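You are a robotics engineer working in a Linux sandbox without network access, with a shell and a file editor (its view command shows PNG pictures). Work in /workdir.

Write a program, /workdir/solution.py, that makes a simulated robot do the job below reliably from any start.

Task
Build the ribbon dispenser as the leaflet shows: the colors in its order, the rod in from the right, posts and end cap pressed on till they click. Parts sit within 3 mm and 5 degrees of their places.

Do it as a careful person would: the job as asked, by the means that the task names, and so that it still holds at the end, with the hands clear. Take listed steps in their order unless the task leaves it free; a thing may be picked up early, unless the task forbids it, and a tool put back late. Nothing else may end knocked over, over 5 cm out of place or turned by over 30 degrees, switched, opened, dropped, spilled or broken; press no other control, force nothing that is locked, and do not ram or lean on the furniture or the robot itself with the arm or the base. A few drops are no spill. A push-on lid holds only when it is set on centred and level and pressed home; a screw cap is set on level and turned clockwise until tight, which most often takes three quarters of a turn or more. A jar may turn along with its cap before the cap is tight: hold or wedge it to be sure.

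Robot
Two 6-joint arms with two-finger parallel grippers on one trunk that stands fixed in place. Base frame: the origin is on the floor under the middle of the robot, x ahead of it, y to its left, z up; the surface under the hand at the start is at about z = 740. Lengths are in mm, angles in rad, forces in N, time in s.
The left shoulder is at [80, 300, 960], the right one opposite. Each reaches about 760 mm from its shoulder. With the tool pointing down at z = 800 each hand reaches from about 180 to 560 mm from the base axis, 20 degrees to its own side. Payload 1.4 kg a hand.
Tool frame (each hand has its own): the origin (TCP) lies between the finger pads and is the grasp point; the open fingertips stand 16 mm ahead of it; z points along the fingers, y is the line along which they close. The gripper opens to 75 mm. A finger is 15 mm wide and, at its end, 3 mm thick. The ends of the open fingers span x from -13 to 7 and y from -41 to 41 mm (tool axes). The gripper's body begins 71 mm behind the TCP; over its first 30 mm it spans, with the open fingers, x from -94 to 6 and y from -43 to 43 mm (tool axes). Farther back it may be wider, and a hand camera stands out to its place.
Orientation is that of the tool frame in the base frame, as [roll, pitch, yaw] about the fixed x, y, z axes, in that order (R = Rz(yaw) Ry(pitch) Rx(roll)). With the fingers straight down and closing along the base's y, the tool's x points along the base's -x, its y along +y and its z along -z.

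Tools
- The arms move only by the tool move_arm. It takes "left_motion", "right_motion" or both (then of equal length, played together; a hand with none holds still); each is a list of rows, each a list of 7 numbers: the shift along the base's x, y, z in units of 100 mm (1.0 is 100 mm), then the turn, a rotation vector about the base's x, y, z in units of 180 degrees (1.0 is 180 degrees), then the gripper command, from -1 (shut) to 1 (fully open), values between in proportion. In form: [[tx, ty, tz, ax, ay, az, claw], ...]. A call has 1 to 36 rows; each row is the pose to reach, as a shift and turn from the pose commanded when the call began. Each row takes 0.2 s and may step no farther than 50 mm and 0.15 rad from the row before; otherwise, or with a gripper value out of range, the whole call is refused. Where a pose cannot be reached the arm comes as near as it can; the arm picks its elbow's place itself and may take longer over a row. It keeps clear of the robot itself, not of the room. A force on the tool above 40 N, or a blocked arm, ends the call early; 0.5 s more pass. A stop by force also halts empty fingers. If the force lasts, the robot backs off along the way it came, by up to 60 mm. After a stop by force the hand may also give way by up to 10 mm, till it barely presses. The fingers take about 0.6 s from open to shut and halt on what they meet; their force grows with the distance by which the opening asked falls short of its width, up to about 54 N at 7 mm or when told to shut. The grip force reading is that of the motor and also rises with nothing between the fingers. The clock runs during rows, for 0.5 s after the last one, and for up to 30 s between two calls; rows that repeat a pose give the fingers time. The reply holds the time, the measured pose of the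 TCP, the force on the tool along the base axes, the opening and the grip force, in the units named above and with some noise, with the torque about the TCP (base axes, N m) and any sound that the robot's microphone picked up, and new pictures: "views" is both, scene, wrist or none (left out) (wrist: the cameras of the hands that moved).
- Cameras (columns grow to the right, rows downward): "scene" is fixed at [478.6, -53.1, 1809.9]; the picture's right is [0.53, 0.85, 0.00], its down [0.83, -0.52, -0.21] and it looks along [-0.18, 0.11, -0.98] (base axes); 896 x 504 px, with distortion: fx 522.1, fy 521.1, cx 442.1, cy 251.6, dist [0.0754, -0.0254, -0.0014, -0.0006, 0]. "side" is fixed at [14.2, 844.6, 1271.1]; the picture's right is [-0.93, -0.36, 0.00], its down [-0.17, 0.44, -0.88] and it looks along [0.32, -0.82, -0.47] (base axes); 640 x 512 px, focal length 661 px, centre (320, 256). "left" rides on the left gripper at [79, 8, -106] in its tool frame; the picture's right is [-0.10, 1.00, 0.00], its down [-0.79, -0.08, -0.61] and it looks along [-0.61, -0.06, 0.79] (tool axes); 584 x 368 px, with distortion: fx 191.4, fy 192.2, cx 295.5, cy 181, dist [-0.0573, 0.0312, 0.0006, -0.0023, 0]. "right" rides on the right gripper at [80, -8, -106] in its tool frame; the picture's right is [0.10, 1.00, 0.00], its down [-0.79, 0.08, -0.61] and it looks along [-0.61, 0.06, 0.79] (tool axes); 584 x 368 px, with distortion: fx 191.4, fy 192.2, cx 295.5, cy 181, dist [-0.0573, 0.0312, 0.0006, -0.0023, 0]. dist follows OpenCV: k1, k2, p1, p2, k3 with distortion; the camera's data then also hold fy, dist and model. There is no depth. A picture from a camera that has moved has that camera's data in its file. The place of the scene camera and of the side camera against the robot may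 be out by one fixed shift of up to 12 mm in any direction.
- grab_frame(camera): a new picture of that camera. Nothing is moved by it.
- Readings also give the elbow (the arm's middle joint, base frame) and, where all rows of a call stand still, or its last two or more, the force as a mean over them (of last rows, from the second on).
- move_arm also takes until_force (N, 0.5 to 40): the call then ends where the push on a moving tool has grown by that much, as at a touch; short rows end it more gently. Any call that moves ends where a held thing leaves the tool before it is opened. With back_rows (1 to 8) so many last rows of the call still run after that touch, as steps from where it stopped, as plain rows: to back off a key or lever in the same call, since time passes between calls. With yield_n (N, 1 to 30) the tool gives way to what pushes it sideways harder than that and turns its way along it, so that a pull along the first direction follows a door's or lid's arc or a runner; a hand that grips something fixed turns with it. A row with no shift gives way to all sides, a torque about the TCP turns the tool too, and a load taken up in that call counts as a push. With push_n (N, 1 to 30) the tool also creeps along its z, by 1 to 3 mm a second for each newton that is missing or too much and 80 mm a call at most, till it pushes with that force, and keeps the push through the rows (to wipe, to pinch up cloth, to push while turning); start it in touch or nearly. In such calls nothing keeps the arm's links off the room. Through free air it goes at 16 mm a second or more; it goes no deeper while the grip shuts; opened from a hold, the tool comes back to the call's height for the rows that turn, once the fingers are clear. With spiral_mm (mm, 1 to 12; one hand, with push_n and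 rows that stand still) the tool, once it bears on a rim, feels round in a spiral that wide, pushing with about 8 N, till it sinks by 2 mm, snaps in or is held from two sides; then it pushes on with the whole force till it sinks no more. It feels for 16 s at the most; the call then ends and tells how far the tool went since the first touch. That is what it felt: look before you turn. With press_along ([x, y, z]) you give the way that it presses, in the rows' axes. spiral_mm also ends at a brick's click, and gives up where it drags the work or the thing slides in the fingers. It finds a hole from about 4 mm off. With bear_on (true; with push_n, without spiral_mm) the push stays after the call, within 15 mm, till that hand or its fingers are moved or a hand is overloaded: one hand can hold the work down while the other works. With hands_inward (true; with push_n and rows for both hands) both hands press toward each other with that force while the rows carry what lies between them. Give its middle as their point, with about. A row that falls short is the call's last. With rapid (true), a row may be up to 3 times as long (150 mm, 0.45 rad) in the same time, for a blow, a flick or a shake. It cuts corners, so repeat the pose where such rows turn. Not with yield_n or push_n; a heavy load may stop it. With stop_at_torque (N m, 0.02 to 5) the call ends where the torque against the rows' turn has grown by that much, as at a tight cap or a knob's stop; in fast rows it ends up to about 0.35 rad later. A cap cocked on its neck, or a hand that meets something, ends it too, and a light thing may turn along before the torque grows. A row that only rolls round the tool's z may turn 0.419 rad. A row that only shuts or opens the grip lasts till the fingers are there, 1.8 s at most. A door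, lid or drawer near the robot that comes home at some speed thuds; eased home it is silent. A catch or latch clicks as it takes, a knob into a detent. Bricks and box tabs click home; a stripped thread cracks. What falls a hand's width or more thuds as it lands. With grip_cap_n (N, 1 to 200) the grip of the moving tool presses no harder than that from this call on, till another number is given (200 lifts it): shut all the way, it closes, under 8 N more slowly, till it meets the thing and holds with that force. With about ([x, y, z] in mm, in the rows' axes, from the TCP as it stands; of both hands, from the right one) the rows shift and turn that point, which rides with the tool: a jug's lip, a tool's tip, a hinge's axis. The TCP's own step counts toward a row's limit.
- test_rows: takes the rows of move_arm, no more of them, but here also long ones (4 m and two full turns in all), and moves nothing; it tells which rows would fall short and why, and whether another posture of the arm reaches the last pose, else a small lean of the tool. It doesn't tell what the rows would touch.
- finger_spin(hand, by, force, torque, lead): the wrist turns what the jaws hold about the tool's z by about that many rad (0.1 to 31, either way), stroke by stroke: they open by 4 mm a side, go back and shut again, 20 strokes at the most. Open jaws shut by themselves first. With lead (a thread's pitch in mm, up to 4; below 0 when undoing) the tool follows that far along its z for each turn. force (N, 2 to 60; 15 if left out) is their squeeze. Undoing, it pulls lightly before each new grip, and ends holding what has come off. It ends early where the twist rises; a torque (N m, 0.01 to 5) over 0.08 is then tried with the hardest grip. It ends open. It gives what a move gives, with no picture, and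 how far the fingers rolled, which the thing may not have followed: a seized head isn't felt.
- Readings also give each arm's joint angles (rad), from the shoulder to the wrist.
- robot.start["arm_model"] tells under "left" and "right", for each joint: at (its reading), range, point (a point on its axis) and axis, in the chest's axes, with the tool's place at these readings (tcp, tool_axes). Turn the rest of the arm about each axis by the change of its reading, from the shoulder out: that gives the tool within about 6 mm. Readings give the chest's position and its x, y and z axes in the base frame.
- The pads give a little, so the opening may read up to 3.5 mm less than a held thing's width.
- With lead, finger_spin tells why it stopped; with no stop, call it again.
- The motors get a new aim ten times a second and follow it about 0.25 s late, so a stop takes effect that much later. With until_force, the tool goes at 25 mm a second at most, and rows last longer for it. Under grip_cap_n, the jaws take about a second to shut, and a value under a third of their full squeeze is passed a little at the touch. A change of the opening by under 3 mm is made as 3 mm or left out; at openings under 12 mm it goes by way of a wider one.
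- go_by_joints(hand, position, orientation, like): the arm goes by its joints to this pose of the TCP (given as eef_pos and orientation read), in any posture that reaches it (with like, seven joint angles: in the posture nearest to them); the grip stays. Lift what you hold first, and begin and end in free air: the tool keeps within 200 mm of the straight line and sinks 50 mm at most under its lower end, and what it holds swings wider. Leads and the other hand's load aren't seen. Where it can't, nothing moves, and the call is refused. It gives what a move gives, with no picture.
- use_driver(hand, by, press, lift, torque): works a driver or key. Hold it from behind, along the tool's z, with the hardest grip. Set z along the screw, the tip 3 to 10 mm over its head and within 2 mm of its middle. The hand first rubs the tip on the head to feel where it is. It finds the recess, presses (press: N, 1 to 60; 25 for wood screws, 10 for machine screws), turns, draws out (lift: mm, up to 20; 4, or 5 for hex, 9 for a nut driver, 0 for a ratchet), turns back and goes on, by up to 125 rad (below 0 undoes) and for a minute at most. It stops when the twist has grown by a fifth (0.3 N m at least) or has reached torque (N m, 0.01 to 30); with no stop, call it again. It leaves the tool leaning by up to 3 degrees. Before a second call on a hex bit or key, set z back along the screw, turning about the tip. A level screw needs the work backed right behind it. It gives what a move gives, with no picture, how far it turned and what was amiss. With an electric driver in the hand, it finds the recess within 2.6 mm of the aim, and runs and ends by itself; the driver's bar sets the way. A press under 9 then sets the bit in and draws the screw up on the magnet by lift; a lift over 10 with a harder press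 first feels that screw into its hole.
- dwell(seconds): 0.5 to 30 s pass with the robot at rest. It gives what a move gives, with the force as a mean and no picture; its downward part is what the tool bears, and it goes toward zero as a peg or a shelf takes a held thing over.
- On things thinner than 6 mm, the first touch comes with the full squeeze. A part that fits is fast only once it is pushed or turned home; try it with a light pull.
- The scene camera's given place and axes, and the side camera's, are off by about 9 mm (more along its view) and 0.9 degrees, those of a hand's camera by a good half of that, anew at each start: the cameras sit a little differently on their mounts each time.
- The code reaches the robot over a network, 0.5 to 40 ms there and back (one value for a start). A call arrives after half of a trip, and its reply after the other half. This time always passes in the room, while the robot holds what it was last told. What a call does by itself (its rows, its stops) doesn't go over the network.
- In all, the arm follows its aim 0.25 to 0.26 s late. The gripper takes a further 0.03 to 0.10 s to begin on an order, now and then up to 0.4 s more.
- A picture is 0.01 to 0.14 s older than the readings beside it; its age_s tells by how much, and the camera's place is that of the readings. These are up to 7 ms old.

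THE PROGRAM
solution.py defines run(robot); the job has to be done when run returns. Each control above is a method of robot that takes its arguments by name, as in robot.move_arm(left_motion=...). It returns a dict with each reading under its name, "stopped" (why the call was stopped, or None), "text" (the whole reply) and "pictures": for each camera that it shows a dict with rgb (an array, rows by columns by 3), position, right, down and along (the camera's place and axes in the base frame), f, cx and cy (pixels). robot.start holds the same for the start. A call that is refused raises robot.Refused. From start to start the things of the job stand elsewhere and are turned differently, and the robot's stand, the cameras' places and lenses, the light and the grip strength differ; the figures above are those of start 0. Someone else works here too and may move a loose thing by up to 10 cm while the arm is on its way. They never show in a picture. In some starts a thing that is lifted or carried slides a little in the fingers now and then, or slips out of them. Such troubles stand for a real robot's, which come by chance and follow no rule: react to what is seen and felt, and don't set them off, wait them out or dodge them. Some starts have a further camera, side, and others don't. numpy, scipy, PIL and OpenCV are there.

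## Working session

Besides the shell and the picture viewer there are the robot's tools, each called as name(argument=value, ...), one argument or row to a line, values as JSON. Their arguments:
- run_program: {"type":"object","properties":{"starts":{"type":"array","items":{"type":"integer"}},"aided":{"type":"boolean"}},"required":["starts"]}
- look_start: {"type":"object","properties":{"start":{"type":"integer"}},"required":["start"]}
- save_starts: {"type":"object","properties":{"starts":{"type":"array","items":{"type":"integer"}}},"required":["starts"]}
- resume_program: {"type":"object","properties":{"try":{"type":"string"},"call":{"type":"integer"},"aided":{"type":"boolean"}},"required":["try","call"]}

Start 0 reads:
time_s: 0.0
left_eef_pos: [297.9, 307.5, 986.6]
left_orientation: [-3.14, 0.004, 3.129]
left_contact_force: [0.1, 0.4, -0.1]
left_torque: [0.03, -0.03, 0.0]
left_grip_width: 75.0
left_grip_force: 0.0
left_joint angles: [-0.026, 0.035, 0.0, 1.763, 1.34, 1.567, -0.038]
left_elbow: [89.1, 300.8, 1224.0]
right_eef_pos: [273.2, -9.9, 966.2]
right_orientation: [-3.14, 0.005, -3.138]
right_contact_force: [0.0, -0.8, 0.6]
right_torque: [0.01, 0.0, 0.02]
right_grip_width: 75.0
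right_grip_force: 0.1
right_joint angles: [0.848, 0.45, 0.0, 1.325, 1.363, 1.576, 0.845]
right_elbow: [149.2, -199.1, 1198.2]
chest position: [-0.1, -0.1, 959.9]
chest axes: [[1.0, 0.0004, 0.0], [-0.0004, 1.0, 0.0], [0.0, 0.0, 1.0]]
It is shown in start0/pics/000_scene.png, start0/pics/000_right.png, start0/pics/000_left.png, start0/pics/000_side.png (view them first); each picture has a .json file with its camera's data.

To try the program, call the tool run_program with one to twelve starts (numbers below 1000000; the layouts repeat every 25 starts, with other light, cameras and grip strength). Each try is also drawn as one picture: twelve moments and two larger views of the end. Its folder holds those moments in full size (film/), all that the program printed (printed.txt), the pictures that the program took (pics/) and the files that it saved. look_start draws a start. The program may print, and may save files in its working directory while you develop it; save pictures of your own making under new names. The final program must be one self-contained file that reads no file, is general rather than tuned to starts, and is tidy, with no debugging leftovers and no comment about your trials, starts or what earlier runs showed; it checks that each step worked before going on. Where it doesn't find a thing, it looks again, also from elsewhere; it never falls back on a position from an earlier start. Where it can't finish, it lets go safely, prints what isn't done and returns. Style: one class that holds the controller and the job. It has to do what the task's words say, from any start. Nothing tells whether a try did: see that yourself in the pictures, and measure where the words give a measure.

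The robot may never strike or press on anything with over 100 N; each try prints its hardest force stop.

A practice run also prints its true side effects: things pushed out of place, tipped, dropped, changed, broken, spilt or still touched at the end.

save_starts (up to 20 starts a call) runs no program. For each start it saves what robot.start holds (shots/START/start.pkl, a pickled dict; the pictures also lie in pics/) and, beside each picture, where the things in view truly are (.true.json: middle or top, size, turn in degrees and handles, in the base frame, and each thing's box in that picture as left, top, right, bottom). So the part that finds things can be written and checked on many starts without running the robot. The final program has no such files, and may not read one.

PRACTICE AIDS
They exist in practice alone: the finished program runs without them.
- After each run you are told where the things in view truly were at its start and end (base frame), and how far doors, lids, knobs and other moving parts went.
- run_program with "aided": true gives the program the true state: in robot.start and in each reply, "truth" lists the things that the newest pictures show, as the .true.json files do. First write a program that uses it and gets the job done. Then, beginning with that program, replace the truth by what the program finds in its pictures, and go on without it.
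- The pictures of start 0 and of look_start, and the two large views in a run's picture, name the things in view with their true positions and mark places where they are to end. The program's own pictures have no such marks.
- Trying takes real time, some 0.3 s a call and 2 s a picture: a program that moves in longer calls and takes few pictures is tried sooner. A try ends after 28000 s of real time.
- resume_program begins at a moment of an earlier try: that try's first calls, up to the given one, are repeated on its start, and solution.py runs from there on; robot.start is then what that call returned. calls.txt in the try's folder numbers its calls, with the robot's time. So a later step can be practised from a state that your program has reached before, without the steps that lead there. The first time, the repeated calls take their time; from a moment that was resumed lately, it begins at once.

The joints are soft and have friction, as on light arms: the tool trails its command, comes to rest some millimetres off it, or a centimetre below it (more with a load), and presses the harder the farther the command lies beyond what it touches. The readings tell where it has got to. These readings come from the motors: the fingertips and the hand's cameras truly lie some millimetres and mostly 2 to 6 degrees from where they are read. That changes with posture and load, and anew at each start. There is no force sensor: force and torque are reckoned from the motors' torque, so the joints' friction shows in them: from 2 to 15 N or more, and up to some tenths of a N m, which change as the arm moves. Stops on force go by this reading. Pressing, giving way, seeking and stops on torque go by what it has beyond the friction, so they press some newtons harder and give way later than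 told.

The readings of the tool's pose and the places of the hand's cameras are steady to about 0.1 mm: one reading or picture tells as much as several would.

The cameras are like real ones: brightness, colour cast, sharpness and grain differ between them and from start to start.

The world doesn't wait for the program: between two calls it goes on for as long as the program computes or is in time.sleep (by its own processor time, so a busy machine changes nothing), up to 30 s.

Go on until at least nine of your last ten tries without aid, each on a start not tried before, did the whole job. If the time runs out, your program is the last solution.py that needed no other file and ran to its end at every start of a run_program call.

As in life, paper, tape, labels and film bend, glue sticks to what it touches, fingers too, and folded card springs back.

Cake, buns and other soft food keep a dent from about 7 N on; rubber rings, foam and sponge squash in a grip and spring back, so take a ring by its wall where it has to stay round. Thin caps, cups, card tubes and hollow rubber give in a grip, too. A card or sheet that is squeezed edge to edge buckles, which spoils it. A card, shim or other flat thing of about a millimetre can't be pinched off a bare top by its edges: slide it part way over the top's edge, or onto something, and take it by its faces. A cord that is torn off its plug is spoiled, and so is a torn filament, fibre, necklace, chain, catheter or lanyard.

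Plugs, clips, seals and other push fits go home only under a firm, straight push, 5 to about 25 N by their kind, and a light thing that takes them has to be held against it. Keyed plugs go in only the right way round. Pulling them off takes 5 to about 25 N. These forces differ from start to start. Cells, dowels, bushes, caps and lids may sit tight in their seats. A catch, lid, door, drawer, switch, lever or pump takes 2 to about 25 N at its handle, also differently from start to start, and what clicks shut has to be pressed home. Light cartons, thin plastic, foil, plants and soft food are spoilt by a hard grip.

```bash
cd /workdir; ls -laR . | head -50; cat start0/pics/*.json; nproc; free -g; python3 -V; python3 -c "import cv2, scipy, numpy; print(cv2.__version__, scipy.__version__, numpy.__version__)"
```

```text
.:
total 16
drwxr-xr-x  4 agent agent 4096 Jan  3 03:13 .
drwxr-xr-x 22 root  root  4096 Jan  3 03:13 ..
drwxr-xr-x  2 agent agent 4096 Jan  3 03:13 pics
drwxr-xr-x  3 agent agent 4096 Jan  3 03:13 start0

./pics:
total 8
drwxr-xr-x 2 agent agent 4096 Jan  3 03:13 .
drwxr-xr-x 4 agent agent 4096 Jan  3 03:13 ..

./start0:
total 12
drwxr-xr-x 3 agent agent 4096 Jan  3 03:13 .
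drwxr-xr-x 4 agent agent 4096 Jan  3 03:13 ..
drwxr-xr-x 2 agent agent 4096 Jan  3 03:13 pics

./start0/pics:
total 1680
drwxr-xr-x 2 agent agent   4096 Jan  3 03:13 .
drwxr-xr-x 3 agent agent   4096 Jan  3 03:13 ..
-rw-r--r-- 1 agent agent    276 Jan  1  1970 000_left.json
-rw-r--r-- 1 agent agent 315131 Jan  1  1970 000_left.png
-rw-r--r-- 1 agent agent    276 Jan  1  1970 000_right.json
-rw-r--r-- 1 agent agent 286126 Jan  1  1970 000_right.png
-rw-r--r-- 1 agent agent    274 Jan  1  1970 000_scene.json
-rw-r--r-- 1 agent agent 633873 Jan  1  1970 000_scene.png
-rw-r--r-- 1 agent agent    195 Jan  1  1970 000_side.json
-rw-r--r-- 1 agent agent 458387 Jan  1  1970 000_side.png
{"position": [217.9, 316.2, 1092.4], "right": [0.1083, 0.9941, -0.0037], "down": [0.7854, -0.0832, 0.6134], "along": [0.6095, -0.0693, -0.7897], "f": 191.4, "cx": 295.5, "cy": 181.0, "fy": 192.2, "dist": [-0.0573, 0.0312, 0.0006, -0.0023, 0], "model": "radial", "age_s": 0.05}{"position": [192.7, -19.0, 1071.5], "right": [-0.1021, 0.9948, -0.0026], "down": [0.7841, 0.0821, 0.6151], "along": [0.6122, 0.0608, -0.7884], "f": 191.4, "cx": 295.5, "cy": 181.0, "fy": 192.2, "dist": [-0.0573, 0.0312, 0.0006, -0.0023, 0], "model": "radial", "age_s": 0.034}{"position": [478.6, -53.1, 1809.9], "right": [0.529, 0.8486, 0.0], "down": [0.8294, -0.5171, -0.2114], "along": [-0.1794, 0.1118, -0.9774], "f": 522.1, "cx": 442.1, "cy": 251.6, "fy": 521.1, "dist": [0.0754, -0.0254, -0.0014, -0.0006, 0], "model": "radial", "age_s": 0.039}{"position": [14.2, 844.6, 1271.1], "right": [-0.9319, -0.3626, 0.0], "down": [-0.1719, 0.4417, -0.8806], "along": [0.3193, -0.8206, -0.474], "f": 661.4, "cx": 320.0, "cy": 256.0, "age_s": 0.023}2
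               total        used        free      shared  buff/cache   available
Mem:               3           0           3           0           0           3
Swap:              0           0           0
Python 3.13.15
4.12.0 1.16.1 2.3.5
```

View /workdir/start0/pics/000_scene.png

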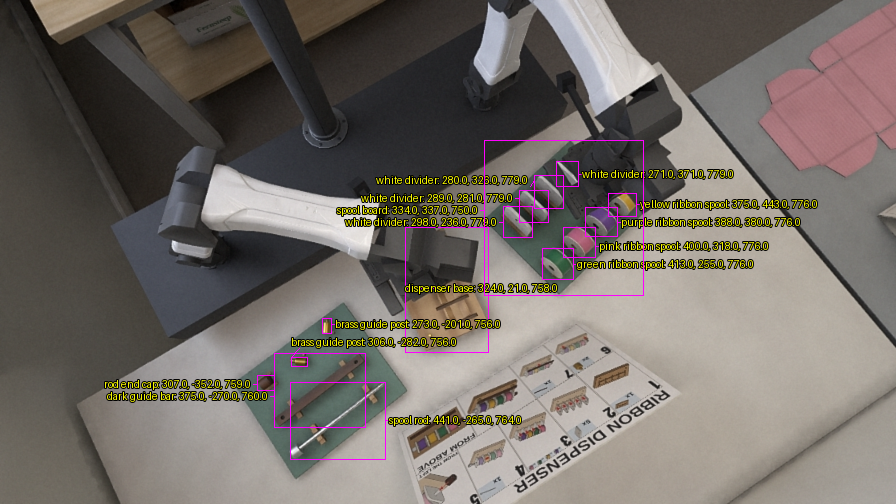

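View /workdir/start0/pics/000_right.png

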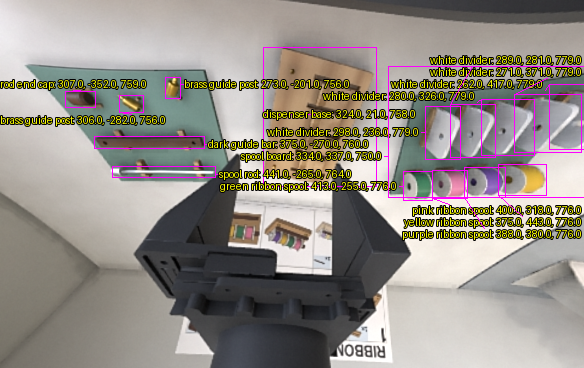

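View /workdir/start0/pics/000_left.png

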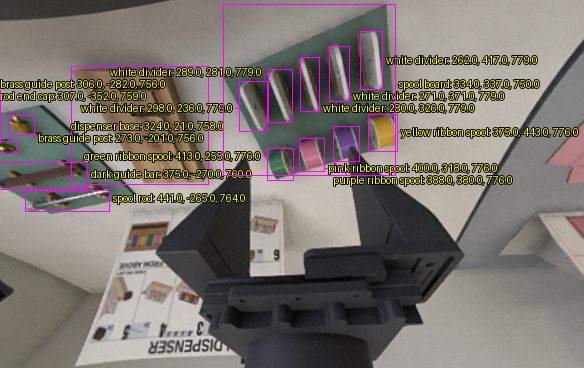

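View /workdir/start0/pics/000_side.png

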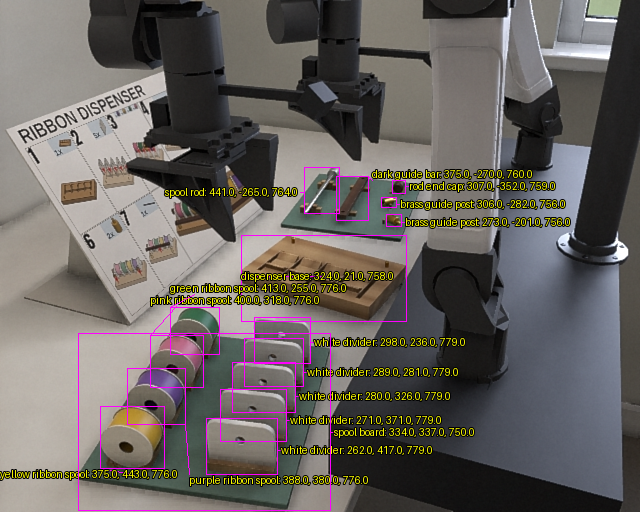

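save_starts(
  starts=[0,1,2,3,4,5,6,7,8,9,10,11,12,13,14,15,16,17,18,19],
)

```text
shots/0: start.pkl, pics/000_scene.true.json, pics/000_right.true.json, pics/000_left.true.json, pics/000_side.true.json
shots/1: start.pkl, pics/000_scene.true.json, pics/000_right.true.json, pics/000_left.true.json, pics/000_side.true.json
shots/2: start.pkl, pics/000_scene.true.json, pics/000_right.true.json, pics/000_left.true.json, pics/000_side.true.json
shots/3: start.pkl, pics/000_scene.true.json, pics/000_right.true.json, pics/000_left.true.json, pics/000_side.true.json
shots/4: start.pkl, pics/000_scene.true.json, pics/000_right.true.json, pics/000_left.true.json, pics/000_side.true.json
shots/5: start.pkl, pics/000_scene.true.json, pics/000_right.true.json, pics/000_left.true.json, pics/000_side.true.json
shots/6: start.pkl, pics/000_scene.true.json, pics/000_right.true.json, pics/000_left.true.json, pics/000_side.true.json
shots/7: start.pkl, pics/000_scene.true.json, pics/000_right.true.json, pics/000_left.true.json, pics/000_side.true.json
shots/8: start.pkl, pics/000_scene.true.json, pics/000_right.true.json, pics/000_left.true.json, pics/000_side.true.json
shots/9: start.pkl, pics/000_scene.true.json, pics/000_right.true.json, pics/000_left.true.json, pics/000_side.true.json
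shots/10: start.pkl, pics/000_scene.true.json, pics/000_right.true.json, pics/000_left.true.json, pics/000_side.true.json
shots/11: start.pkl, pics/000_scene.true.json, pics/000_right.true.json, pics/000_left.true.json, pics/000_side.true.json
shots/12: start.pkl, pics/000_scene.true.json, pics/000_right.true.json, pics/000_left.true.json, pics/000_side.true.json
shots/13: start.pkl, pics/000_scene.true.json, pics/000_right.true.json, pics/000_left.true.json, pics/000_side.true.json
shots/14: start.pkl, pics/000_scene.true.json, pics/000_right.true.json, pics/000_left.true.json, pics/000_side.true.json
shots/15: start.pkl, pics/000_scene.true.json, pics/000_right.true.json, pics/000_left.true.json, pics/000_side.true.json
shots/16: start.pkl, pics/000_scene.true.json, pics/000_right.true.json, pics/000_left.true.json, pics/000_side.true.json
shots/17: start.pkl, pics/000_scene.true.json, pics/000_right.true.json, pics/000_left.true.json, pics/000_side.true.json
shots/18: start.pkl, pics/000_scene.true.json, pics/000_right.true.json, pics/000_left.true.json, pics/000_side.true.json
shots/19: start.pkl, pics/000_scene.true.json, pics/000_right.true.json, pics/000_left.true.json, pics/000_side.true.json
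```

save_starts(
  starts=[20,21,22,23,24,25,26,27,28,29,30,31,32,33,34,35,36,37,38,39],
)

```text
shots/20: start.pkl, pics/000_scene.true.json, pics/000_right.true.json, pics/000_left.true.json, pics/000_side.true.json
shots/21: start.pkl, pics/000_scene.true.json, pics/000_right.true.json, pics/000_left.true.json, pics/000_side.true.json
shots/22: start.pkl, pics/000_scene.true.json, pics/000_right.true.json, pics/000_left.true.json, pics/000_side.true.json
shots/23: start.pkl, pics/000_scene.true.json, pics/000_right.true.json, pics/000_left.true.json, pics/000_side.true.json
shots/24: start.pkl, pics/000_scene.true.json, pics/000_right.true.json, pics/000_left.true.json, pics/000_side.true.json
shots/25: start.pkl, pics/000_scene.true.json, pics/000_right.true.json, pics/000_left.true.json, pics/000_side.true.json
shots/26: start.pkl, pics/000_scene.true.json, pics/000_right.true.json, pics/000_left.true.json, pics/000_side.true.json
shots/27: start.pkl, pics/000_scene.true.json, pics/000_right.true.json, pics/000_left.true.json, pics/000_side.true.json
shots/28: start.pkl, pics/000_scene.true.json, pics/000_right.true.json, pics/000_left.true.json, pics/000_side.true.json
shots/29: start.pkl, pics/000_scene.true.json, pics/000_right.true.json, pics/000_left.true.json, pics/000_side.true.json
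shots/30: start.pkl, pics/000_scene.true.json, pics/000_right.true.json, pics/000_left.true.json, pics/000_side.true.json
shots/31: start.pkl, pics/000_scene.true.json, pics/000_right.true.json, pics/000_left.true.json, pics/000_side.true.json
shots/32: start.pkl, pics/000_scene.true.json, pics/000_right.true.json, pics/000_left.true.json, pics/000_side.true.json
shots/33: start.pkl, pics/000_scene.true.json, pics/000_right.true.json, pics/000_left.true.json, pics/000_side.true.json
shots/34: start.pkl, pics/000_scene.true.json, pics/000_right.true.json, pics/000_left.true.json, pics/000_side.true.json
shots/35: start.pkl, pics/000_scene.true.json, pics/000_right.true.json, pics/000_left.true.json, pics/000_side.true.json
shots/36: start.pkl, pics/000_scene.true.json, pics/000_right.true.json, pics/000_left.true.json, pics/000_side.true.json
shots/37: start.pkl, pics/000_scene.true.json, pics/000_right.true.json, pics/000_left.true.json, pics/000_side.true.json
shots/38: start.pkl, pics/000_scene.true.json, pics/000_right.true.json, pics/000_left.true.json, pics/000_side.true.json
shots/39: start.pkl, pics/000_scene.true.json, pics/000_right.true.json, pics/000_left.true.json, pics/000_side.true.json
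```

```bash
cd /workdir; ls -la shots/0 shots/0/pics; cat shots/0/pics/000_scene.true.json; echo; python3 -c "
import pickle,pprint
s=pickle.load(open('shots/0/start.pkl','rb'))
for k,v in s.items():
    if k=='pictures':
        for c,p in v.items(): print(c,{a:(b if a!='rgb' else b.shape) for a,b in p.items()})
    else: print(k,':',v)
"
```

```text
shots/0:
total 3560
drwxr-xr-x  3 agent agent    4096 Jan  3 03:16 .
drwxr-xr-x 42 agent agent    4096 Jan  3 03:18 ..
drwxr-xr-x  2 agent agent    4096 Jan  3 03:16 pics
-rw-r--r--  1 agent agent 3632630 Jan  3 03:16 start.pkl

shots/0/pics:
total 1656
drwxr-xr-x 2 agent agent   4096 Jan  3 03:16 .
drwxr-xr-x 3 agent agent   4096 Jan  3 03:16 ..
-rw-r--r-- 1 agent agent    276 Jan  1  1970 000_left.json
-rw-r--r-- 1 agent agent 301952 Jan  1  1970 000_left.png
-rw-r--r-- 1 agent agent   2790 Jan  1  1970 000_left.true.json
-rw-r--r-- 1 agent agent    276 Jan  1  1970 000_right.json
-rw-r--r-- 1 agent agent 266991 Jan  1  1970 000_right.png
-rw-r--r-- 1 agent agent   2795 Jan  1  1970 000_right.true.json
-rw-r--r-- 1 agent agent    274 Jan  1  1970 000_scene.json
-rw-r--r-- 1 agent agent 632620 Jan  1  1970 000_scene.png
-rw-r--r-- 1 agent agent   2778 Jan  1  1970 000_scene.true.json
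-rw-r--r-- 1 agent agent    195 Jan  1  1970 000_side.json
-rw-r--r-- 1 agent agent 445531 Jan  1  1970 000_side.png
-rw-r--r-- 1 agent agent   2806 Jan  1  1970 000_side.true.json
{"time_s": 0.0, "things": [{"name": "dispenser base", "centre": [324.0, 21.0, 758.0], "size": [216.0, 136.0, 36.0], "yaw": -7.0, "tilt": 0, "foot_top_z": [740.0, 776.0], "box": [405, 227, 488, 352]}, {"name": "white divider", "centre": [262.0, 417.0, 779.0], "size": [6.0, 70.0, 62.0], "yaw": -79.0, "tilt": 0, "foot_top_z": [748.0, 810.0]}, {"name": "white divider", "centre": [271.0, 371.0, 779.0], "size": [6.0, 70.0, 62.0], "yaw": -79.0, "tilt": 0, "foot_top_z": [748.0, 810.0], "box": [556, 161, 578, 186]}, {"name": "white divider", "centre": [280.0, 326.0, 779.0], "size": [6.0, 70.0, 62.0], "yaw": -79.0, "tilt": 0, "foot_top_z": [748.0, 810.0], "box": [534, 175, 563, 208]}, {"name": "white divider", "centre": [289.0, 281.0, 779.0], "size": [6.0, 70.0, 62.0], "yaw": -79.0, "tilt": 0, "foot_top_z": [748.0, 810.0], "box": [519, 190, 548, 222]}, {"name": "white divider", "centre": [298.0, 236.0, 779.0], "size": [6.0, 70.0, 62.0], "yaw": -79.0, "tilt": 0, "foot_top_z": [748.0, 810.0], "box": [503, 206, 532, 237]}, {"name": "pink ribbon spool", "centre": [400.0, 318.0, 776.0], "size": [56.0, 56.0, 30.0], "yaw": 11.0, "tilt": 90, "foot_top_z": [747.0, 805.0], "box": [563, 227, 595, 257]}, {"name": "green ribbon spool", "centre": [413.0, 255.0, 776.0], "size": [56.0, 56.0, 30.0], "yaw": 11.0, "tilt": 90, "foot_top_z": [747.0, 805.0], "box": [542, 248, 573, 279]}, {"name": "yellow ribbon spool", "centre": [375.0, 443.0, 776.0], "size": [56.0, 56.0, 30.0], "yaw": 11.0, "tilt": 90, "foot_top_z": [747.0, 805.0], "box": [608, 193, 636, 216]}, {"name": "purple ribbon spool", "centre": [388.0, 380.0, 776.0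], "size": [56.0, 56.0, 30.0], "yaw": 11.0, "tilt": 90, "foot_top_z": [747.0, 805.0], "box": [585, 207, 617, 236]}, {"name": "spool rod", "centre": [441.0, -265.0, 764.0], "size": [22.0, 22.0, 210.0], "yaw": -174.0, "tilt": 90, "foot_top_z": [751.0, 777.0], "box": [290, 382, 385, 459]}, {"name": "dark guide bar", "centre": [375.0, -270.0, 760.0], "size": [196.0, 18.0, 9.0], "yaw": -84.0, "tilt": 0, "foot_top_z": [756.0, 765.0], "box": [274, 353, 365, 427]}, {"name": "rod end cap", "centre": [307.0, -352.0, 759.0], "size": [22.0, 22.0, 22.0], "yaw": 6.0, "tilt": 90, "foot_top_z": [748.0, 770.0], "box": [257, 375, 274, 390]}, {"name": "brass guide post", "centre": [273.0, -201.0, 756.0], "size": [16.0, 16.0, 30.0], "yaw": 145.0, "tilt": 90, "foot_top_z": [748.0, 764.0], "box": [322, 318, 331, 333]}, {"name": "brass guide post", "centre": [306.0, -282.0, 756.0], "size": [16.0, 16.0, 30.0], "yaw": -117.0, "tilt": 90, "foot_top_z": [748.0, 764.0], "box": [291, 357, 307, 366]}, {"name": "spool board", "centre": [334.0, 337.0, 750.0], "size": [260.0, 220.0, 20.0], "yaw": -79.0, "tilt": 0, "foot_top_z": [740.0, 760.0], "box": [484, 140, 643, 295]}]}
stopped : None
text : time_s: 0.0
left_eef_pos: [297.9, 307.5, 986.6]
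left_orientation: [-3.14, 0.004, 3.129]
left_contact_force: [0.1, 0.4, -0.1]
left_torque: [0.03, -0.03, 0.0]
left_grip_width: 75.0
left_grip_force: 0.0
left_joint angles: [-0.026, 0.035, 0.0, 1.763, 1.34, 1.567, -0.038]
left_elbow: [89.1, 300.8, 1224.0]
right_eef_pos: [273.2, -9.9, 966.2]
right_orientation: [-3.14, 0.005, -3.138]
right_contact_force: [0.0, -0.8, 0.6]
right_torque: [0.01, 0.0, 0.02]
right_grip_width: 75.0
right_grip_force: 0.1
right_joint angles: [0.848, 0.45, 0.0, 1.325, 1.363, 1.576, 0.845]
right_elbow: [149.2, -199.1, 1198.2]
chest position: [-0.1, -0.1, 959.9]
chest axes: [[1.0, 0.0004, 0.0], [-0.0004, 1.0, 0.0], [0.0, 0.0, 1.0]]
time_s : 0.0
left_eef_pos : [297.9, 307.5, 986.6]
left_orientation : [-3.14, 0.004, 3.129]
left_contact_force : [0.1, 0.4, -0.1]
left_torque : [0.03, -0.03, 0.0]
left_grip_width : 75.0
left_grip_force : 0.0
left_joint angles : [-0.026, 0.035, 0.0, 1.763, 1.34, 1.567, -0.038]
left_elbow : [89.1, 300.8, 1224.0]
right_eef_pos : [273.2, -9.9, 966.2]
right_orientation : [-3.14, 0.005, -3.138]
right_contact_force : [0.0, -0.8, 0.6]
right_torque : [0.01, 0.0, 0.02]
right_grip_width : 75.0
right_grip_force : 0.1
right_joint angles : [0.848, 0.45, 0.0, 1.325, 1.363, 1.576, 0.845]
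right_elbow : [149.2, -199.1, 1198.2]
chest position : [-0.1, -0.1, 959.9]
chest axes : [[1.0, 0.0004, 0.0], [-0.0004, 1.0, 0.0], [0.0, 0.0, 1.0]]
scene {'position': array([ 478.6,  -53.1, 1809.9]), 'right': array([0.529 , 0.8486, 0.    ]), 'down': array([ 0.8294, -0.5171, -0.2114]), 'along': array([-0.1794,  0.1118, -0.9774]), 'f': 522.1, 'cx': 442.1, 'cy': 251.6, 'fy': 521.1, 'dist': array([ 0.0754, -0.0254, -0.0014, -0.0006,  0.    ]), 'model': 'radial', 'age_s': 0.039, 'rgb': (504, 896, 3)}
right {'position': array([ 192.7,  -19. , 1071.5]), 'right': array([-0.1021,  0.9948, -0.0026]), 'down': array([0.7841, 0.0821, 0.6151]), 'along': array([ 0.6122,  0.0608, -0.7884]), 'f': 191.4, 'cx': 295.5, 'cy': 181.0, 'fy': 192.2, 'dist': array([-0.0573,  0.0312,  0.0006, -0.0023,  0.    ]), 'model': 'radial', 'age_s': 0.034, 'rgb': (368, 584, 3)}
left {'position': array([ 217.9,  316.2, 1092.4]), 'right': array([ 0.1083,  0.9941, -0.0037]), 'down': array([ 0.7854, -0.0832,  0.6134]), 'along': array([ 0.6095, -0.0693, -0.7897]), 'f': 191.4, 'cx': 295.5, 'cy': 181.0, 'fy': 192.2, 'dist': array([-0.0573,  0.0312,  0.0006, -0.0023,  0.    ]), 'model': 'radial', 'age_s': 0.05, 'rgb': (368, 584, 3)}
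side {'position': array([  14.2,  844.6, 1271.1]), 'right': array([-0.9319, -0.3626,  0.    ]), 'down': array([-0.1719,  0.4417, -0.8806]), 'along': array([ 0.3193, -0.8206, -0.474 ]), 'f': 661.4, 'cx': 320.0, 'cy': 256.0, 'age_s': 0.023, 'rgb': (512, 640, 3)}
arm_model : {'left': {'at': [-0.02601, 0.03456, 0.0, 1.76348, 1.34076, 1.56818, -0.03787], 'range': [[-2.58309, 3.01942], [-1.53589, 2.05949], [0.0, 0.0], [0.03491, 3.05433], [-1.53589, 1.53589], [0.03491, 3.10669], [-2.05949, 2.05949]], 'point': [[60.0, 300.0, -40.9], [80.0, 300.5, 0.0], [80.0, 300.5, 0.0], [89.1, 300.7, 263.8], [341.2, 307.3, 267.1], [380.9, 308.3, 193.3], [341.6, 307.2, 157.8]], 'axis': [[0.0, 0.0, -1.0], [-0.0259, 0.9997, 0.0], [0.0, 0.0, 0.0], [-0.0259, 0.9997, 0.0], [-0.0259, 0.9997, 0.0], [0.9997, 0.0259, 0.003], [-0.0031, 0.0026, 1.0]], 'slides': [False, False, False, False, False, False, False], 'tcp': [298.0, 307.4, 26.7], 'tool_axes': [[-0.9999, 0.012, -0.0031], [0.012, 0.9999, -0.0025], [0.0031, -0.0026, -1.0]]}, 'right': {'at': [0.84753, 0.45029, 0.0, 1.32453, 1.36345, 1.57586, 0.84422], 'range': [[-2.58309, 3.01942], [-1.53589, 2.05949], [0.0, 0.0], [0.03491, 3.05433], [-1.53589, 1.53589], [0.03491, 3.10669], [-2.05949, 2.05949]], 'point': [[60.0, -300.0, -40.9], [73.2, -285.0, 0.0], [73.2, -285.0, 0.0], [149.3, -198.8, 237.7], [316.1, -9.9, 246.8], [342.4, 19.9, 172.9], [316.5, -9.7, 137.5]], 'axis': [[0.0, 0.0, 1.0], [-0.7497, 0.6618, 0.0], [0.0, 0.0, 0.0], [-0.7497, 0.6618, 0.0], [-0.7497, 0.6618, 0.0], [-0.6618, -0.7497, -0.0033], [0.006, -0.0009, -1.0]], 'slides': [False, False, False, False, False, False, False], 'tcp': [273.3, -10.0, 6.2], 'tool_axes': [[-1.0, -0.0033, -0.006], [-0.0033, 1.0, -0.0009], [0.006, -0.0009, -1.0]]}}
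```

```bash
cd /workdir; mkdir -p tmp; cat > crop.py <<'E'
import sys,cv2
def crop(path,x0,y0,x1,y1,s,out,rot=0):
    im=cv2.imread(path)[y0:y1,x0:x1]
    im=cv2.resize(im,None,fx=s,fy=s,interpolation=cv2.INTER_CUBIC)
    if rot: im=cv2.rotate(im,cv2.ROTATE_180)
    cv2.imwrite(out,im)
if __name__=='__main__':
    a=sys.argv
    crop(a[1],*map(int,a[2:6]),float(a[6]),a[7],len(a)>8)
E
python3 crop.py shots/0/pics/000_scene.png 380 310 700 504 4 tmp/a.png r
python3 crop.py shots/0/pics/000_side.png 0 60 420 512 2.6 tmp/b.png
python3 - <<'E'
import json,pickle
for s in range(27):
    t=json.load(open(f'/workdir/shots/{s}/pics/000_scene.true.json'))['things']
    st=pickle.load(open(f'/workdir/shots/{s}/start.pkl','rb'))
    print(s,st['left_eef_pos'],st['right_eef_pos'],st['chest position'],list(st['pictures']))
    for x in t:
        if x['name'] in('dispenser base','spool board','spool rod','dark guide bar','rod end cap','brass guide post') : print('    ',x['name'],x['centre'],x['size'],x['yaw'],x['tilt'])
    print('    ',[x['name'].split()[0] for x in t if 'ribbon' in x['name']], len([x for x in t if 'divider' in x['name']]), set(x['name'] for x in t)-{'dispenser base','spool board','spool rod','dark guide bar','rod end cap','brass guide post','white divider'}-set(x['name'] for x in t if 'ribbon' in x['name']))
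E
```

```text
0 [297.9, 307.5, 986.6] [273.2, -9.9, 966.2] [-0.1, -0.1, 959.9] ['scene', 'right', 'left', 'side']
     dispenser base [324.0, 21.0, 758.0] [216.0, 136.0, 36.0] -7.0 0
     spool rod [441.0, -265.0, 764.0] [22.0, 22.0, 210.0] -174.0 90
     dark guide bar [375.0, -270.0, 760.0] [196.0, 18.0, 9.0] -84.0 0
     rod end cap [307.0, -352.0, 759.0] [22.0, 22.0, 22.0] 6.0 90
     brass guide post [273.0, -201.0, 756.0] [16.0, 16.0, 30.0] 145.0 90
     brass guide post [306.0, -282.0, 756.0] [16.0, 16.0, 30.0] -117.0 90
     spool board [334.0, 337.0, 750.0] [260.0, 220.0, 20.0] -79.0 0
     ['pink', 'green', 'yellow', 'purple'] 5 set()
1 [234.1, 498.0, 1006.8] [283.8, -426.1, 961.0] [-0.2, 0.0, 960.0] ['scene', 'right', 'left', 'side']
     dispenser base [548.0, -12.0, 758.0] [216.0, 136.0, 36.0] -163.0 0
     spool rod [626.0, -281.0, 764.0] [22.0, 22.0, 210.0] -174.0 90
     dark guide bar [561.0, -287.0, 760.0] [196.0, 18.0, 9.0] -84.0 0
     rod end cap [493.0, -369.0, 759.0] [22.0, 22.0, 22.0] 6.0 90
     brass guide post [446.0, -214.0, 756.0] [16.0, 16.0, 30.0] -104.0 90
     brass guide post [473.0, -289.0, 756.0] [16.0, 16.0, 30.0] -121.0 89
     ['pink', 'green', 'yellow', 'purple'] 5 {'rod board'}
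2 [350.0, 184.0, 966.5] [284.9, -429.2, 962.8] [-0.2, 0.2, 960.1] ['scene', 'right', 'left', 'side']
     dispenser base [420.0, -26.0, 758.0] [216.0, 136.0, 36.0] -28.0 0
     spool rod [515.0, -312.0, 764.0] [22.0, 22.0, 210.0] 176.0 90
     dark guide bar [450.0, -306.0, 760.0] [196.0, 18.0, 9.0] -94.0 0
     rod end cap [369.0, -375.0, 759.0] [22.0, 22.0, 22.0] -5.0 90
     brass guide post [381.0, -220.0, 763.0] [16.0, 16.0, 30.0] 86.0 0
     brass guide post [361.0, -285.0, 756.0] [16.0, 16.0, 30.0] 5.0 90
     spool board [386.0, 275.0, 750.0] [260.0, 220.0, 20.0] -103.0 0
     ['pink', 'green', 'yellow', 'purple'] 5 set()
3 [282.0, 274.9, 965.0] [300.7, -392.4, 964.7] [-0.1, 0.2, 959.8] ['scene', 'right', 'left', 'side']
     dispenser base [348.0, -13.0, 758.0] [216.0, 136.0, 36.0] -165.0 0
     spool rod [433.0, -279.0, 764.0] [22.0, 22.0, 210.0] -179.0 90
     dark guide bar [367.0, -279.0, 760.0] [196.0, 18.0, 9.0] -89.0 0
     rod end cap [293.0, -355.0, 759.0] [22.0, 22.0, 22.0] 1.0 90
     brass guide post [267.0, -227.0, 756.0] [16.0, 16.0, 30.0] -12.0 90
     brass guide post [289.0, -250.0, 756.0] [16.0, 16.0, 30.0] 37.0 90
     spool board [315.0, 340.0, 750.0] [260.0, 220.0, 20.0] -89.0 0
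     ['pink', 'green', 'yellow', 'purple'] 5 set()
4 [157.4, 537.2, 1021.5] [315.9, -347.4, 963.3] [-0.1, -0.0, 960.0] ['scene', 'right', 'left', 'side']
     dispenser base [495.0, 178.0, 758.0] [216.0, 136.0, 36.0] 101.0 0
     spool rod [521.0, -125.0, 764.0] [22.0, 22.0, 210.0] -161.0 90
     dark guide bar [459.0, -145.0, 760.0] [196.0, 18.0, 9.0] -71.0 0
     rod end cap [412.0, -241.0, 759.0] [22.0, 22.0, 22.0] 19.0 90
     brass guide post [381.0, -80.0, 756.0] [16.0, 16.0, 30.0] -52.0 90
     brass guide post [387.0, -147.0, 756.0] [16.0, 16.0, 30.0] 155.0 90
     ['pink', 'green', 'yellow', 'purple'] 5 {'rod board'}
5 [350.7, 297.5, 966.8] [295.4, -408.3, 962.6] [-0.1, -0.0, 960.2] ['scene', 'right', 'left', 'side']
     dispenser base [448.0, 0.0, 758.0] [216.0, 136.0, 36.0] 166.0 0
     spool rod [549.0, -281.0, 764.0] [22.0, 22.0, 210.0] 169.0 90
     dark guide bar [485.0, -268.0, 760.0] [196.0, 18.0, 9.0] -101.0 0
     rod end cap [396.0, -327.0, 759.0] [22.0, 22.0, 22.0] -11.0 90
     brass guide post [393.0, -186.0, 756.0] [16.0, 16.0, 30.0] -45.0 93
     brass guide post [441.0, -212.0, 756.0] [16.0, 16.0, 30.0] 168.0 90
     spool board [427.0, 327.0, 750.0] [260.0, 220.0, 20.0] -77.0 0
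     ['pink', 'green', 'yellow', 'purple'] 5 set()
6 [292.2, 267.2, 966.2] [269.0, 21.4, 987.3] [0.0, 0.2, 960.0] ['scene', 'right', 'left', 'side']
     dispenser base [361.0, 76.0, 758.0] [216.0, 136.0, 36.0] 156.0 0
     spool rod [466.0, -189.0, 764.0] [22.0, 22.0, 210.0] -173.0 90
     dark guide bar [401.0, -196.0, 760.0] [196.0, 18.0, 9.0] -83.0 0
     rod end cap [335.0, -279.0, 759.0] [22.0, 22.0, 22.0] 7.0 90
     brass guide post [264.0, -160.0, 748.0] [16.0, 16.0, 30.0] -178.0 90
     brass guide post [342.0, -161.0, 756.0] [16.0, 16.0, 30.0] 28.0 90
     spool board [382.0, 360.0, 750.0] [260.0, 220.0, 20.0] -85.0 0
     ['pink', 'green', 'yellow', 'purple'] 5 set()
7 [292.2, 300.1, 1026.7] [310.9, -364.2, 963.7] [-0.1, -0.0, 960.1] ['scene', 'right', 'left', 'side']
     dispenser base [365.0, 118.0, 758.0] [216.0, 136.0, 36.0] -177.0 0
     spool rod [485.0, -234.0, 764.0] [22.0, 22.0, 210.0] -175.0 90
     dark guide bar [419.0, -239.0, 760.0] [196.0, 18.0, 9.0] -85.0 0
     rod end cap [350.0, -320.0, 759.0] [22.0, 22.0, 22.0] 5.0 90
     brass guide post [270.0, -163.0, 748.0] [16.0, 16.0, 30.0] 141.0 93
     brass guide post [340.0, -203.0, 756.0] [16.0, 16.0, 30.0] -4.0 90
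     ['pink', 'green', 'yellow', 'purple'] 5 {'rod board'}
8 [290.3, 268.5, 998.6] [271.1, -20.5, 966.8] [0.1, 0.0, 959.9] ['scene', 'right', 'left', 'side']
     dispenser base [360.0, 51.0, 758.0] [216.0, 136.0, 36.0] 89.0 0
     spool rod [479.0, -227.0, 764.0] [22.0, 22.0, 210.0] 177.0 90
     dark guide bar [414.0, -222.0, 760.0] [196.0, 18.0, 9.0] -93.0 0
     rod end cap [334.0, -293.0, 759.0] [22.0, 22.0, 22.0] -3.0 90
     brass guide post [310.0, -131.0, 756.0] [16.0, 16.0, 30.0] -23.0 93
     brass guide post [327.0, -238.0, 756.0] [16.0, 16.0, 30.0] -147.0 90
     spool board [355.0, 386.0, 750.0] [260.0, 220.0, 20.0] -85.0 0
     ['pink', 'green', 'yellow', 'purple'] 5 set()
9 [330.1, 214.3, 987.0] [267.6, -55.8, 966.9] [0.0, -0.1, 960.0] ['scene', 'right', 'left', 'side']
     dispenser base [494.0, 25.0, 758.0] [216.0, 136.0, 36.0] 146.0 0
     spool rod [518.0, -291.0, 764.0] [22.0, 22.0, 210.0] -168.0 90
     dark guide bar [453.0, -303.0, 760.0] [196.0, 18.0, 9.0] -78.0 0
     rod end cap [394.0, -391.0, 759.0] [22.0, 22.0, 22.0] 12.0 90
     brass guide post [341.0, -237.0, 756.0] [16.0, 16.0, 30.0] 115.0 90
     brass guide post [378.0, -288.0, 756.0] [16.0, 16.0, 30.0] -86.0 90
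     spool board [386.0, 303.0, 750.0] [260.0, 220.0, 20.0] -87.0 0
     ['pink', 'green', 'yellow', 'purple'] 5 set()
10 [276.2, 317.7, 965.8] [303.9, -383.9, 962.0] [0.2, 0.2, 960.1] ['scene', 'right', 'left', 'side']
     dispenser base [481.0, 60.0, 758.0] [216.0, 136.0, 36.0] 23.0 0
     spool rod [566.0, -215.0, 764.0] [22.0, 22.0, 210.0] 178.0 90
     dark guide bar [500.0, -211.0, 760.0] [196.0, 18.0, 9.0] -92.0 0
     rod end cap [421.0, -282.0, 759.0] [22.0, 22.0, 22.0] -3.0 90
     brass guide post [429.0, -150.0, 756.0] [16.0, 16.0, 30.0] 23.0 90
     brass guide post [422.0, -217.0, 756.0] [16.0, 16.0, 30.0] -40.0 90
     spool board [401.0, 377.0, 750.0] [260.0, 220.0, 20.0] -89.0 0
     ['pink', 'green', 'yellow', 'purple'] 5 set()
11 [248.0, 479.3, 965.5] [309.0, -118.5, 966.0] [0.0, -0.1, 960.0] ['scene', 'right', 'left', 'side']
     dispenser base [463.0, -60.0, 758.0] [216.0, 136.0, 36.0] -17.0 0
     spool rod [601.0, -323.0, 764.0] [22.0, 22.0, 210.0] 177.0 90
     dark guide bar [536.0, -319.0, 760.0] [196.0, 18.0, 9.0] -93.0 0
     rod end cap [457.0, -390.0, 759.0] [22.0, 22.0, 22.0] -3.0 90
     brass guide post [454.0, -219.0, 756.0] [16.0, 16.0, 30.0] -9.0 90
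     brass guide post [471.0, -278.0, 756.0] [16.0, 16.0, 30.0] -116.0 90
     spool board [435.0, 250.0, 750.0] [260.0, 220.0, 20.0] -93.0 0
     ['pink', 'green', 'yellow', 'purple'] 5 set()
12 [304.0, 309.1, 966.5] [271.5, -16.9, 987.4] [-0.0, -0.1, 960.0] ['scene', 'right', 'left', 'side']
     dispenser base [348.0, 60.0, 758.0] [216.0, 136.0, 36.0] 133.0 0
     spool rod [488.0, -238.0, 764.0] [22.0, 22.0, 210.0] -180.0 90
     dark guide bar [422.0, -238.0, 760.0] [196.0, 18.0, 9.0] -90.0 0
     rod end cap [347.0, -313.0, 759.0] [22.0, 22.0, 22.0] 0.0 90
     brass guide post [347.0, -158.0, 763.0] [16.0, 16.0, 30.0] 90.0 0
     brass guide post [348.0, -198.0, 756.0] [16.0, 16.0, 30.0] -162.0 90
     spool board [383.0, 391.0, 750.0] [260.0, 220.0, 20.0] -86.0 0
     ['pink', 'green', 'yellow', 'purple'] 5 set()
13 [233.5, 493.3, 1014.4] [285.8, -426.6, 1005.1] [-0.1, 0.0, 960.0] ['scene', 'right', 'left', 'side']
     dispenser base [448.0, -2.0, 758.0] [216.0, 136.0, 36.0] 16.0 0
     spool rod [549.0, -317.0, 764.0] [22.0, 22.0, 210.0] -174.0 90
     dark guide bar [484.0, -322.0, 760.0] [196.0, 18.0, 9.0] -84.0 0
     rod end cap [416.0, -404.0, 759.0] [22.0, 22.0, 22.0] 5.0 90
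     brass guide post [375.0, -221.0, 756.0] [16.0, 16.0, 30.0] 133.0 90
     brass guide post [429.0, -279.0, 756.0] [16.0, 16.0, 30.0] 164.0 90
     ['pink', 'green', 'yellow', 'purple'] 5 {'rod board'}
14 [282.4, 373.3, 1025.1] [268.6, 55.5, 967.0] [0.1, -0.1, 959.9] ['scene', 'right', 'left', 'side']
     dispenser base [331.0, 151.0, 758.0] [216.0, 136.0, 36.0] -159.0 0
     spool rod [436.0, -111.0, 764.0] [22.0, 22.0, 210.0] 180.0 90
     dark guide bar [370.0, -109.0, 760.0] [196.0, 18.0, 9.0] -90.0 0
     rod end cap [294.0, -184.0, 759.0] [22.0, 22.0, 22.0] 0.0 90
     brass guide post [276.0, 0.0, 756.0] [16.0, 16.0, 30.0] -153.0 90
     brass guide post [323.0, -65.0, 756.0] [16.0, 16.0, 30.0] -90.0 90
     ['pink', 'green', 'yellow', 'purple'] 5 {'rod board'}
15 [158.1, 538.9, 1030.7] [315.8, -347.0, 963.7] [0.2, 0.1, 960.1] ['scene', 'right', 'left', 'side']
     dispenser base [414.0, 189.0, 758.0] [216.0, 136.0, 36.0] 26.0 0
     spool rod [535.0, -89.0, 764.0] [22.0, 22.0, 210.0] -162.0 90
     dark guide bar [473.0, -108.0, 760.0] [196.0, 18.0, 9.0] -72.0 0
     rod end cap [424.0, -203.0, 759.0] [22.0, 22.0, 22.0] 18.0 90
     brass guide post [400.0, -38.0, 756.0] [16.0, 16.0, 30.0] -95.0 90
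     brass guide post [432.0, -93.0, 756.0] [16.0, 16.0, 30.0] 48.0 90
     ['pink', 'green', 'yellow', 'purple'] 5 {'rod board'}
16 [310.5, 244.0, 1031.8] [267.1, -58.3, 987.9] [-0.0, 0.0, 960.0] ['scene', 'right', 'left', 'side']
     dispenser base [355.0, -37.0, 758.0] [216.0, 136.0, 36.0] 67.0 0
     spool rod [482.0, -331.0, 764.0] [22.0, 22.0, 210.0] 173.0 90
     dark guide bar [418.0, -322.0, 760.0] [196.0, 18.0, 9.0] -97.0 0
     rod end cap [333.0, -387.0, 759.0] [22.0, 22.0, 22.0] -7.0 90
     brass guide post [353.0, -233.0, 763.0] [16.0, 16.0, 30.0] 83.0 0
     brass guide post [346.0, -269.0, 756.0] [16.0, 16.0, 30.0] 125.0 90
     spool board [379.0, 279.0, 750.0] [260.0, 220.0, 20.0] -97.0 0
     ['pink', 'green', 'yellow', 'purple'] 5 set()
17 [228.3, 496.6, 963.2] [288.6, -423.6, 964.3] [-0.1, -0.0, 960.0] ['scene', 'right', 'left', 'side']
     dispenser base [563.0, 12.0, 758.0] [216.0, 136.0, 36.0] -7.0 0
     spool rod [627.0, -227.0, 764.0] [22.0, 22.0, 210.0] -157.0 90
     dark guide bar [567.0, -251.0, 760.0] [196.0, 18.0, 9.0] -67.0 0
     rod end cap [526.0, -350.0, 759.0] [22.0, 22.0, 22.0] 23.0 90
     brass guide post [482.0, -249.0, 756.0] [16.0, 16.0, 30.0] -42.0 90
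     brass guide post [534.0, -282.0, 756.0] [16.0, 16.0, 30.0] -161.0 90
     ['pink', 'green', 'yellow', 'purple'] 5 {'rod board'}
18 [216.8, 512.1, 991.1] [296.2, -406.6, 963.6] [0.1, -0.0, 959.9] ['scene', 'right', 'left', 'side']
     dispenser base [470.0, 27.0, 758.0] [216.0, 136.0, 36.0] -127.0 0
     spool rod [517.0, -287.0, 764.0] [22.0, 22.0, 210.0] -169.0 90
     dark guide bar [452.0, -298.0, 760.0] [196.0, 18.0, 9.0] -79.0 0
     rod end cap [392.0, -386.0, 759.0] [22.0, 22.0, 22.0] 11.0 90
     brass guide post [356.0, -252.0, 756.0] [16.0, 16.0, 30.0] -33.0 90
     brass guide post [370.0, -316.0, 756.0] [16.0, 16.0, 30.0] -11.0 90
     ['pink', 'green', 'yellow', 'purple'] 5 {'rod board'}
19 [212.4, 513.5, 1000.9] [295.9, -402.7, 963.7] [0.1, 0.1, 960.0] ['scene', 'right', 'left', 'side']
     dispenser base [536.0, 67.0, 758.0] [216.0, 136.0, 36.0] 148.0 0
     spool rod [617.0, -220.0, 764.0] [22.0, 22.0, 210.0] -171.0 90
     dark guide bar [552.0, -229.0, 760.0] [196.0, 18.0, 9.0] -81.0 0
     rod end cap [490.0, -315.0, 759.0] [22.0, 22.0, 22.0] 9.0 90
     brass guide post [466.0, -162.0, 763.0] [16.0, 16.0, 30.0] 99.0 0
     brass guide post [477.0, -215.0, 756.0] [16.0, 16.0, 30.0] 136.0 90
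     ['pink', 'green', 'yellow', 'purple'] 5 {'rod board'}
20 [157.8, 537.8, 965.1] [271.5, 31.3, 967.0] [0.1, 0.0, 960.0] ['scene', 'right', 'left', 'side']
     dispenser base [471.0, 181.0, 758.0] [216.0, 136.0, 36.0] 159.0 0
     spool rod [520.0, -130.0, 764.0] [22.0, 22.0, 210.0] -172.0 90
     dark guide bar [454.0, -138.0, 760.0] [196.0, 18.0, 9.0] -82.0 0
     rod end cap [390.0, -223.0, 759.0] [22.0, 22.0, 22.0] 8.0 90
     brass guide post [374.0, -100.0, 756.0] [16.0, 16.0, 30.0] 174.0 90
     brass guide post [402.0, -133.0, 756.0] [16.0, 16.0, 30.0] 8.0 90
     ['pink', 'green', 'yellow', 'purple'] 5 {'rod board'}
21 [281.6, 182.1, 1018.2] [310.4, -119.5, 967.0] [0.1, 0.1, 959.9] ['scene', 'right', 'left', 'side']
     dispenser base [399.0, -51.0, 758.0] [216.0, 136.0, 36.0] -99.0 0
     spool rod [428.0, -318.0, 764.0] [22.0, 22.0, 210.0] -177.0 90
     dark guide bar [363.0, -321.0, 760.0] [196.0, 18.0, 9.0] -87.0 0
     rod end cap [292.0, -400.0, 759.0] [22.0, 22.0, 22.0] 3.0 90
     brass guide post [249.0, -243.0, 756.0] [16.0, 16.0, 30.0] -162.0 90
     brass guide post [302.0, -284.0, 756.0] [16.0, 16.0, 30.0] -27.0 90
     spool board [320.0, 263.0, 750.0] [260.0, 220.0, 20.0] -91.0 0
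     ['pink', 'green', 'yellow', 'purple'] 5 set()
22 [241.6, 485.3, 1008.5] [279.5, -436.4, 962.9] [0.1, -0.1, 960.0] ['scene', 'right', 'left', 'side']
     dispenser base [403.0, -40.0, 758.0] [216.0, 136.0, 36.0] 148.0 0
     spool rod [510.0, -317.0, 764.0] [22.0, 22.0, 210.0] -169.0 90
     dark guide bar [446.0, -328.0, 760.0] [196.0, 18.0, 9.0] -79.0 0
     rod end cap [386.0, -417.0, 759.0] [22.0, 22.0, 22.0] 11.0 90
     brass guide post [337.0, -268.0, 756.0] [16.0, 16.0, 30.0] 45.0 90
     brass guide post [349.0, -302.0, 756.0] [16.0, 16.0, 30.0] 1.0 90
     ['pink', 'green', 'yellow', 'purple'] 5 {'rod board'}
23 [271.1, 326.0, 1002.3] [312.9, -361.9, 962.2] [-0.2, 0.1, 960.0] ['scene', 'right', 'left', 'side']
     dispenser base [401.0, 89.0, 758.0] [216.0, 136.0, 36.0] -100.0 0
     spool rod [434.0, -232.0, 764.0] [22.0, 22.0, 210.0] -156.0 90
     dark guide bar [374.0, -257.0, 760.0] [196.0, 18.0, 9.0] -66.0 0
     rod end cap [334.0, -356.0, 759.0] [22.0, 22.0, 22.0] 24.0 90
     brass guide post [241.0, -189.0, 756.0] [16.0, 16.0, 30.0] -20.0 90
     brass guide post [240.0, -244.0, 756.0] [16.0, 16.0, 30.0] 167.0 90
     ['pink', 'green', 'yellow', 'purple'] 5 {'rod board'}
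24 [335.5, 207.5, 966.8] [293.3, -410.9, 962.4] [0.0, 0.0, 959.9] ['scene', 'right', 'left', 'side']
     dispenser base [482.0, 9.0, 758.0] [216.0, 136.0, 36.0] -83.0 0
     spool rod [574.0, -282.0, 764.0] [22.0, 22.0, 210.0] -180.0 90
     dark guide bar [509.0, -281.0, 760.0] [196.0, 18.0, 9.0] -90.0 0
     rod end cap [433.0, -357.0, 759.0] [22.0, 22.0, 22.0] 0.0 90
     brass guide post [395.0, -197.0, 756.0] [16.0, 16.0, 30.0] 140.0 90
     brass guide post [415.0, -300.0, 756.0] [16.0, 16.0, 30.0] 2.0 90
     spool board [449.0, 335.0, 750.0] [260.0, 220.0, 20.0] -84.0 0
     ['pink', 'green', 'yellow', 'purple'] 5 set()
25 [315.8, 237.6, 1008.9] [271.8, -17.2, 966.8] [0.0, -0.0, 960.1] ['scene', 'right', 'left', 'side']
     dispenser base [324.0, 21.0, 758.0] [216.0, 136.0, 36.0] -7.0 0
     spool rod [441.0, -265.0, 764.0] [22.0, 22.0, 210.0] -174.0 90
     dark guide bar [375.0, -270.0, 760.0] [196.0, 18.0, 9.0] -84.0 0
     rod end cap [307.0, -352.0, 759.0] [22.0, 22.0, 22.0] 6.0 90
     brass guide post [273.0, -201.0, 756.0] [16.0, 16.0, 30.0] 145.0 90
     brass guide post [306.0, -282.0, 756.0] [16.0, 16.0, 30.0] -117.0 90
     spool board [334.0, 337.0, 750.0] [260.0, 220.0, 20.0] -79.0 0
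     ['pink', 'green', 'yellow', 'purple'] 5 set()
26 [233.9, 497.3, 965.3] [284.7, -426.7, 1003.7] [-0.2, 0.1, 960.2] ['scene', 'right', 'left', 'side']
     dispenser base [548.0, -12.0, 758.0] [216.0, 136.0, 36.0] -163.0 0
     spool rod [626.0, -282.0, 764.0] [22.0, 22.0, 210.0] -174.0 90
     dark guide bar [561.0, -287.0, 760.0] [196.0, 18.0, 9.0] -84.0 0
     rod end cap [493.0, -370.0, 759.0] [22.0, 22.0, 22.0] 6.0 90
     brass guide post [446.0, -214.0, 756.0] [16.0, 16.0, 30.0] -104.0 90
     brass guide post [473.0, -289.0, 756.0] [16.0, 16.0, 30.0] -121.0 89
     spool board [499.0, 308.0, 750.0] [260.0, 220.0, 20.0] -91.0 0
     ['pink', 'green', 'yellow', 'purple'] 5 set()
```

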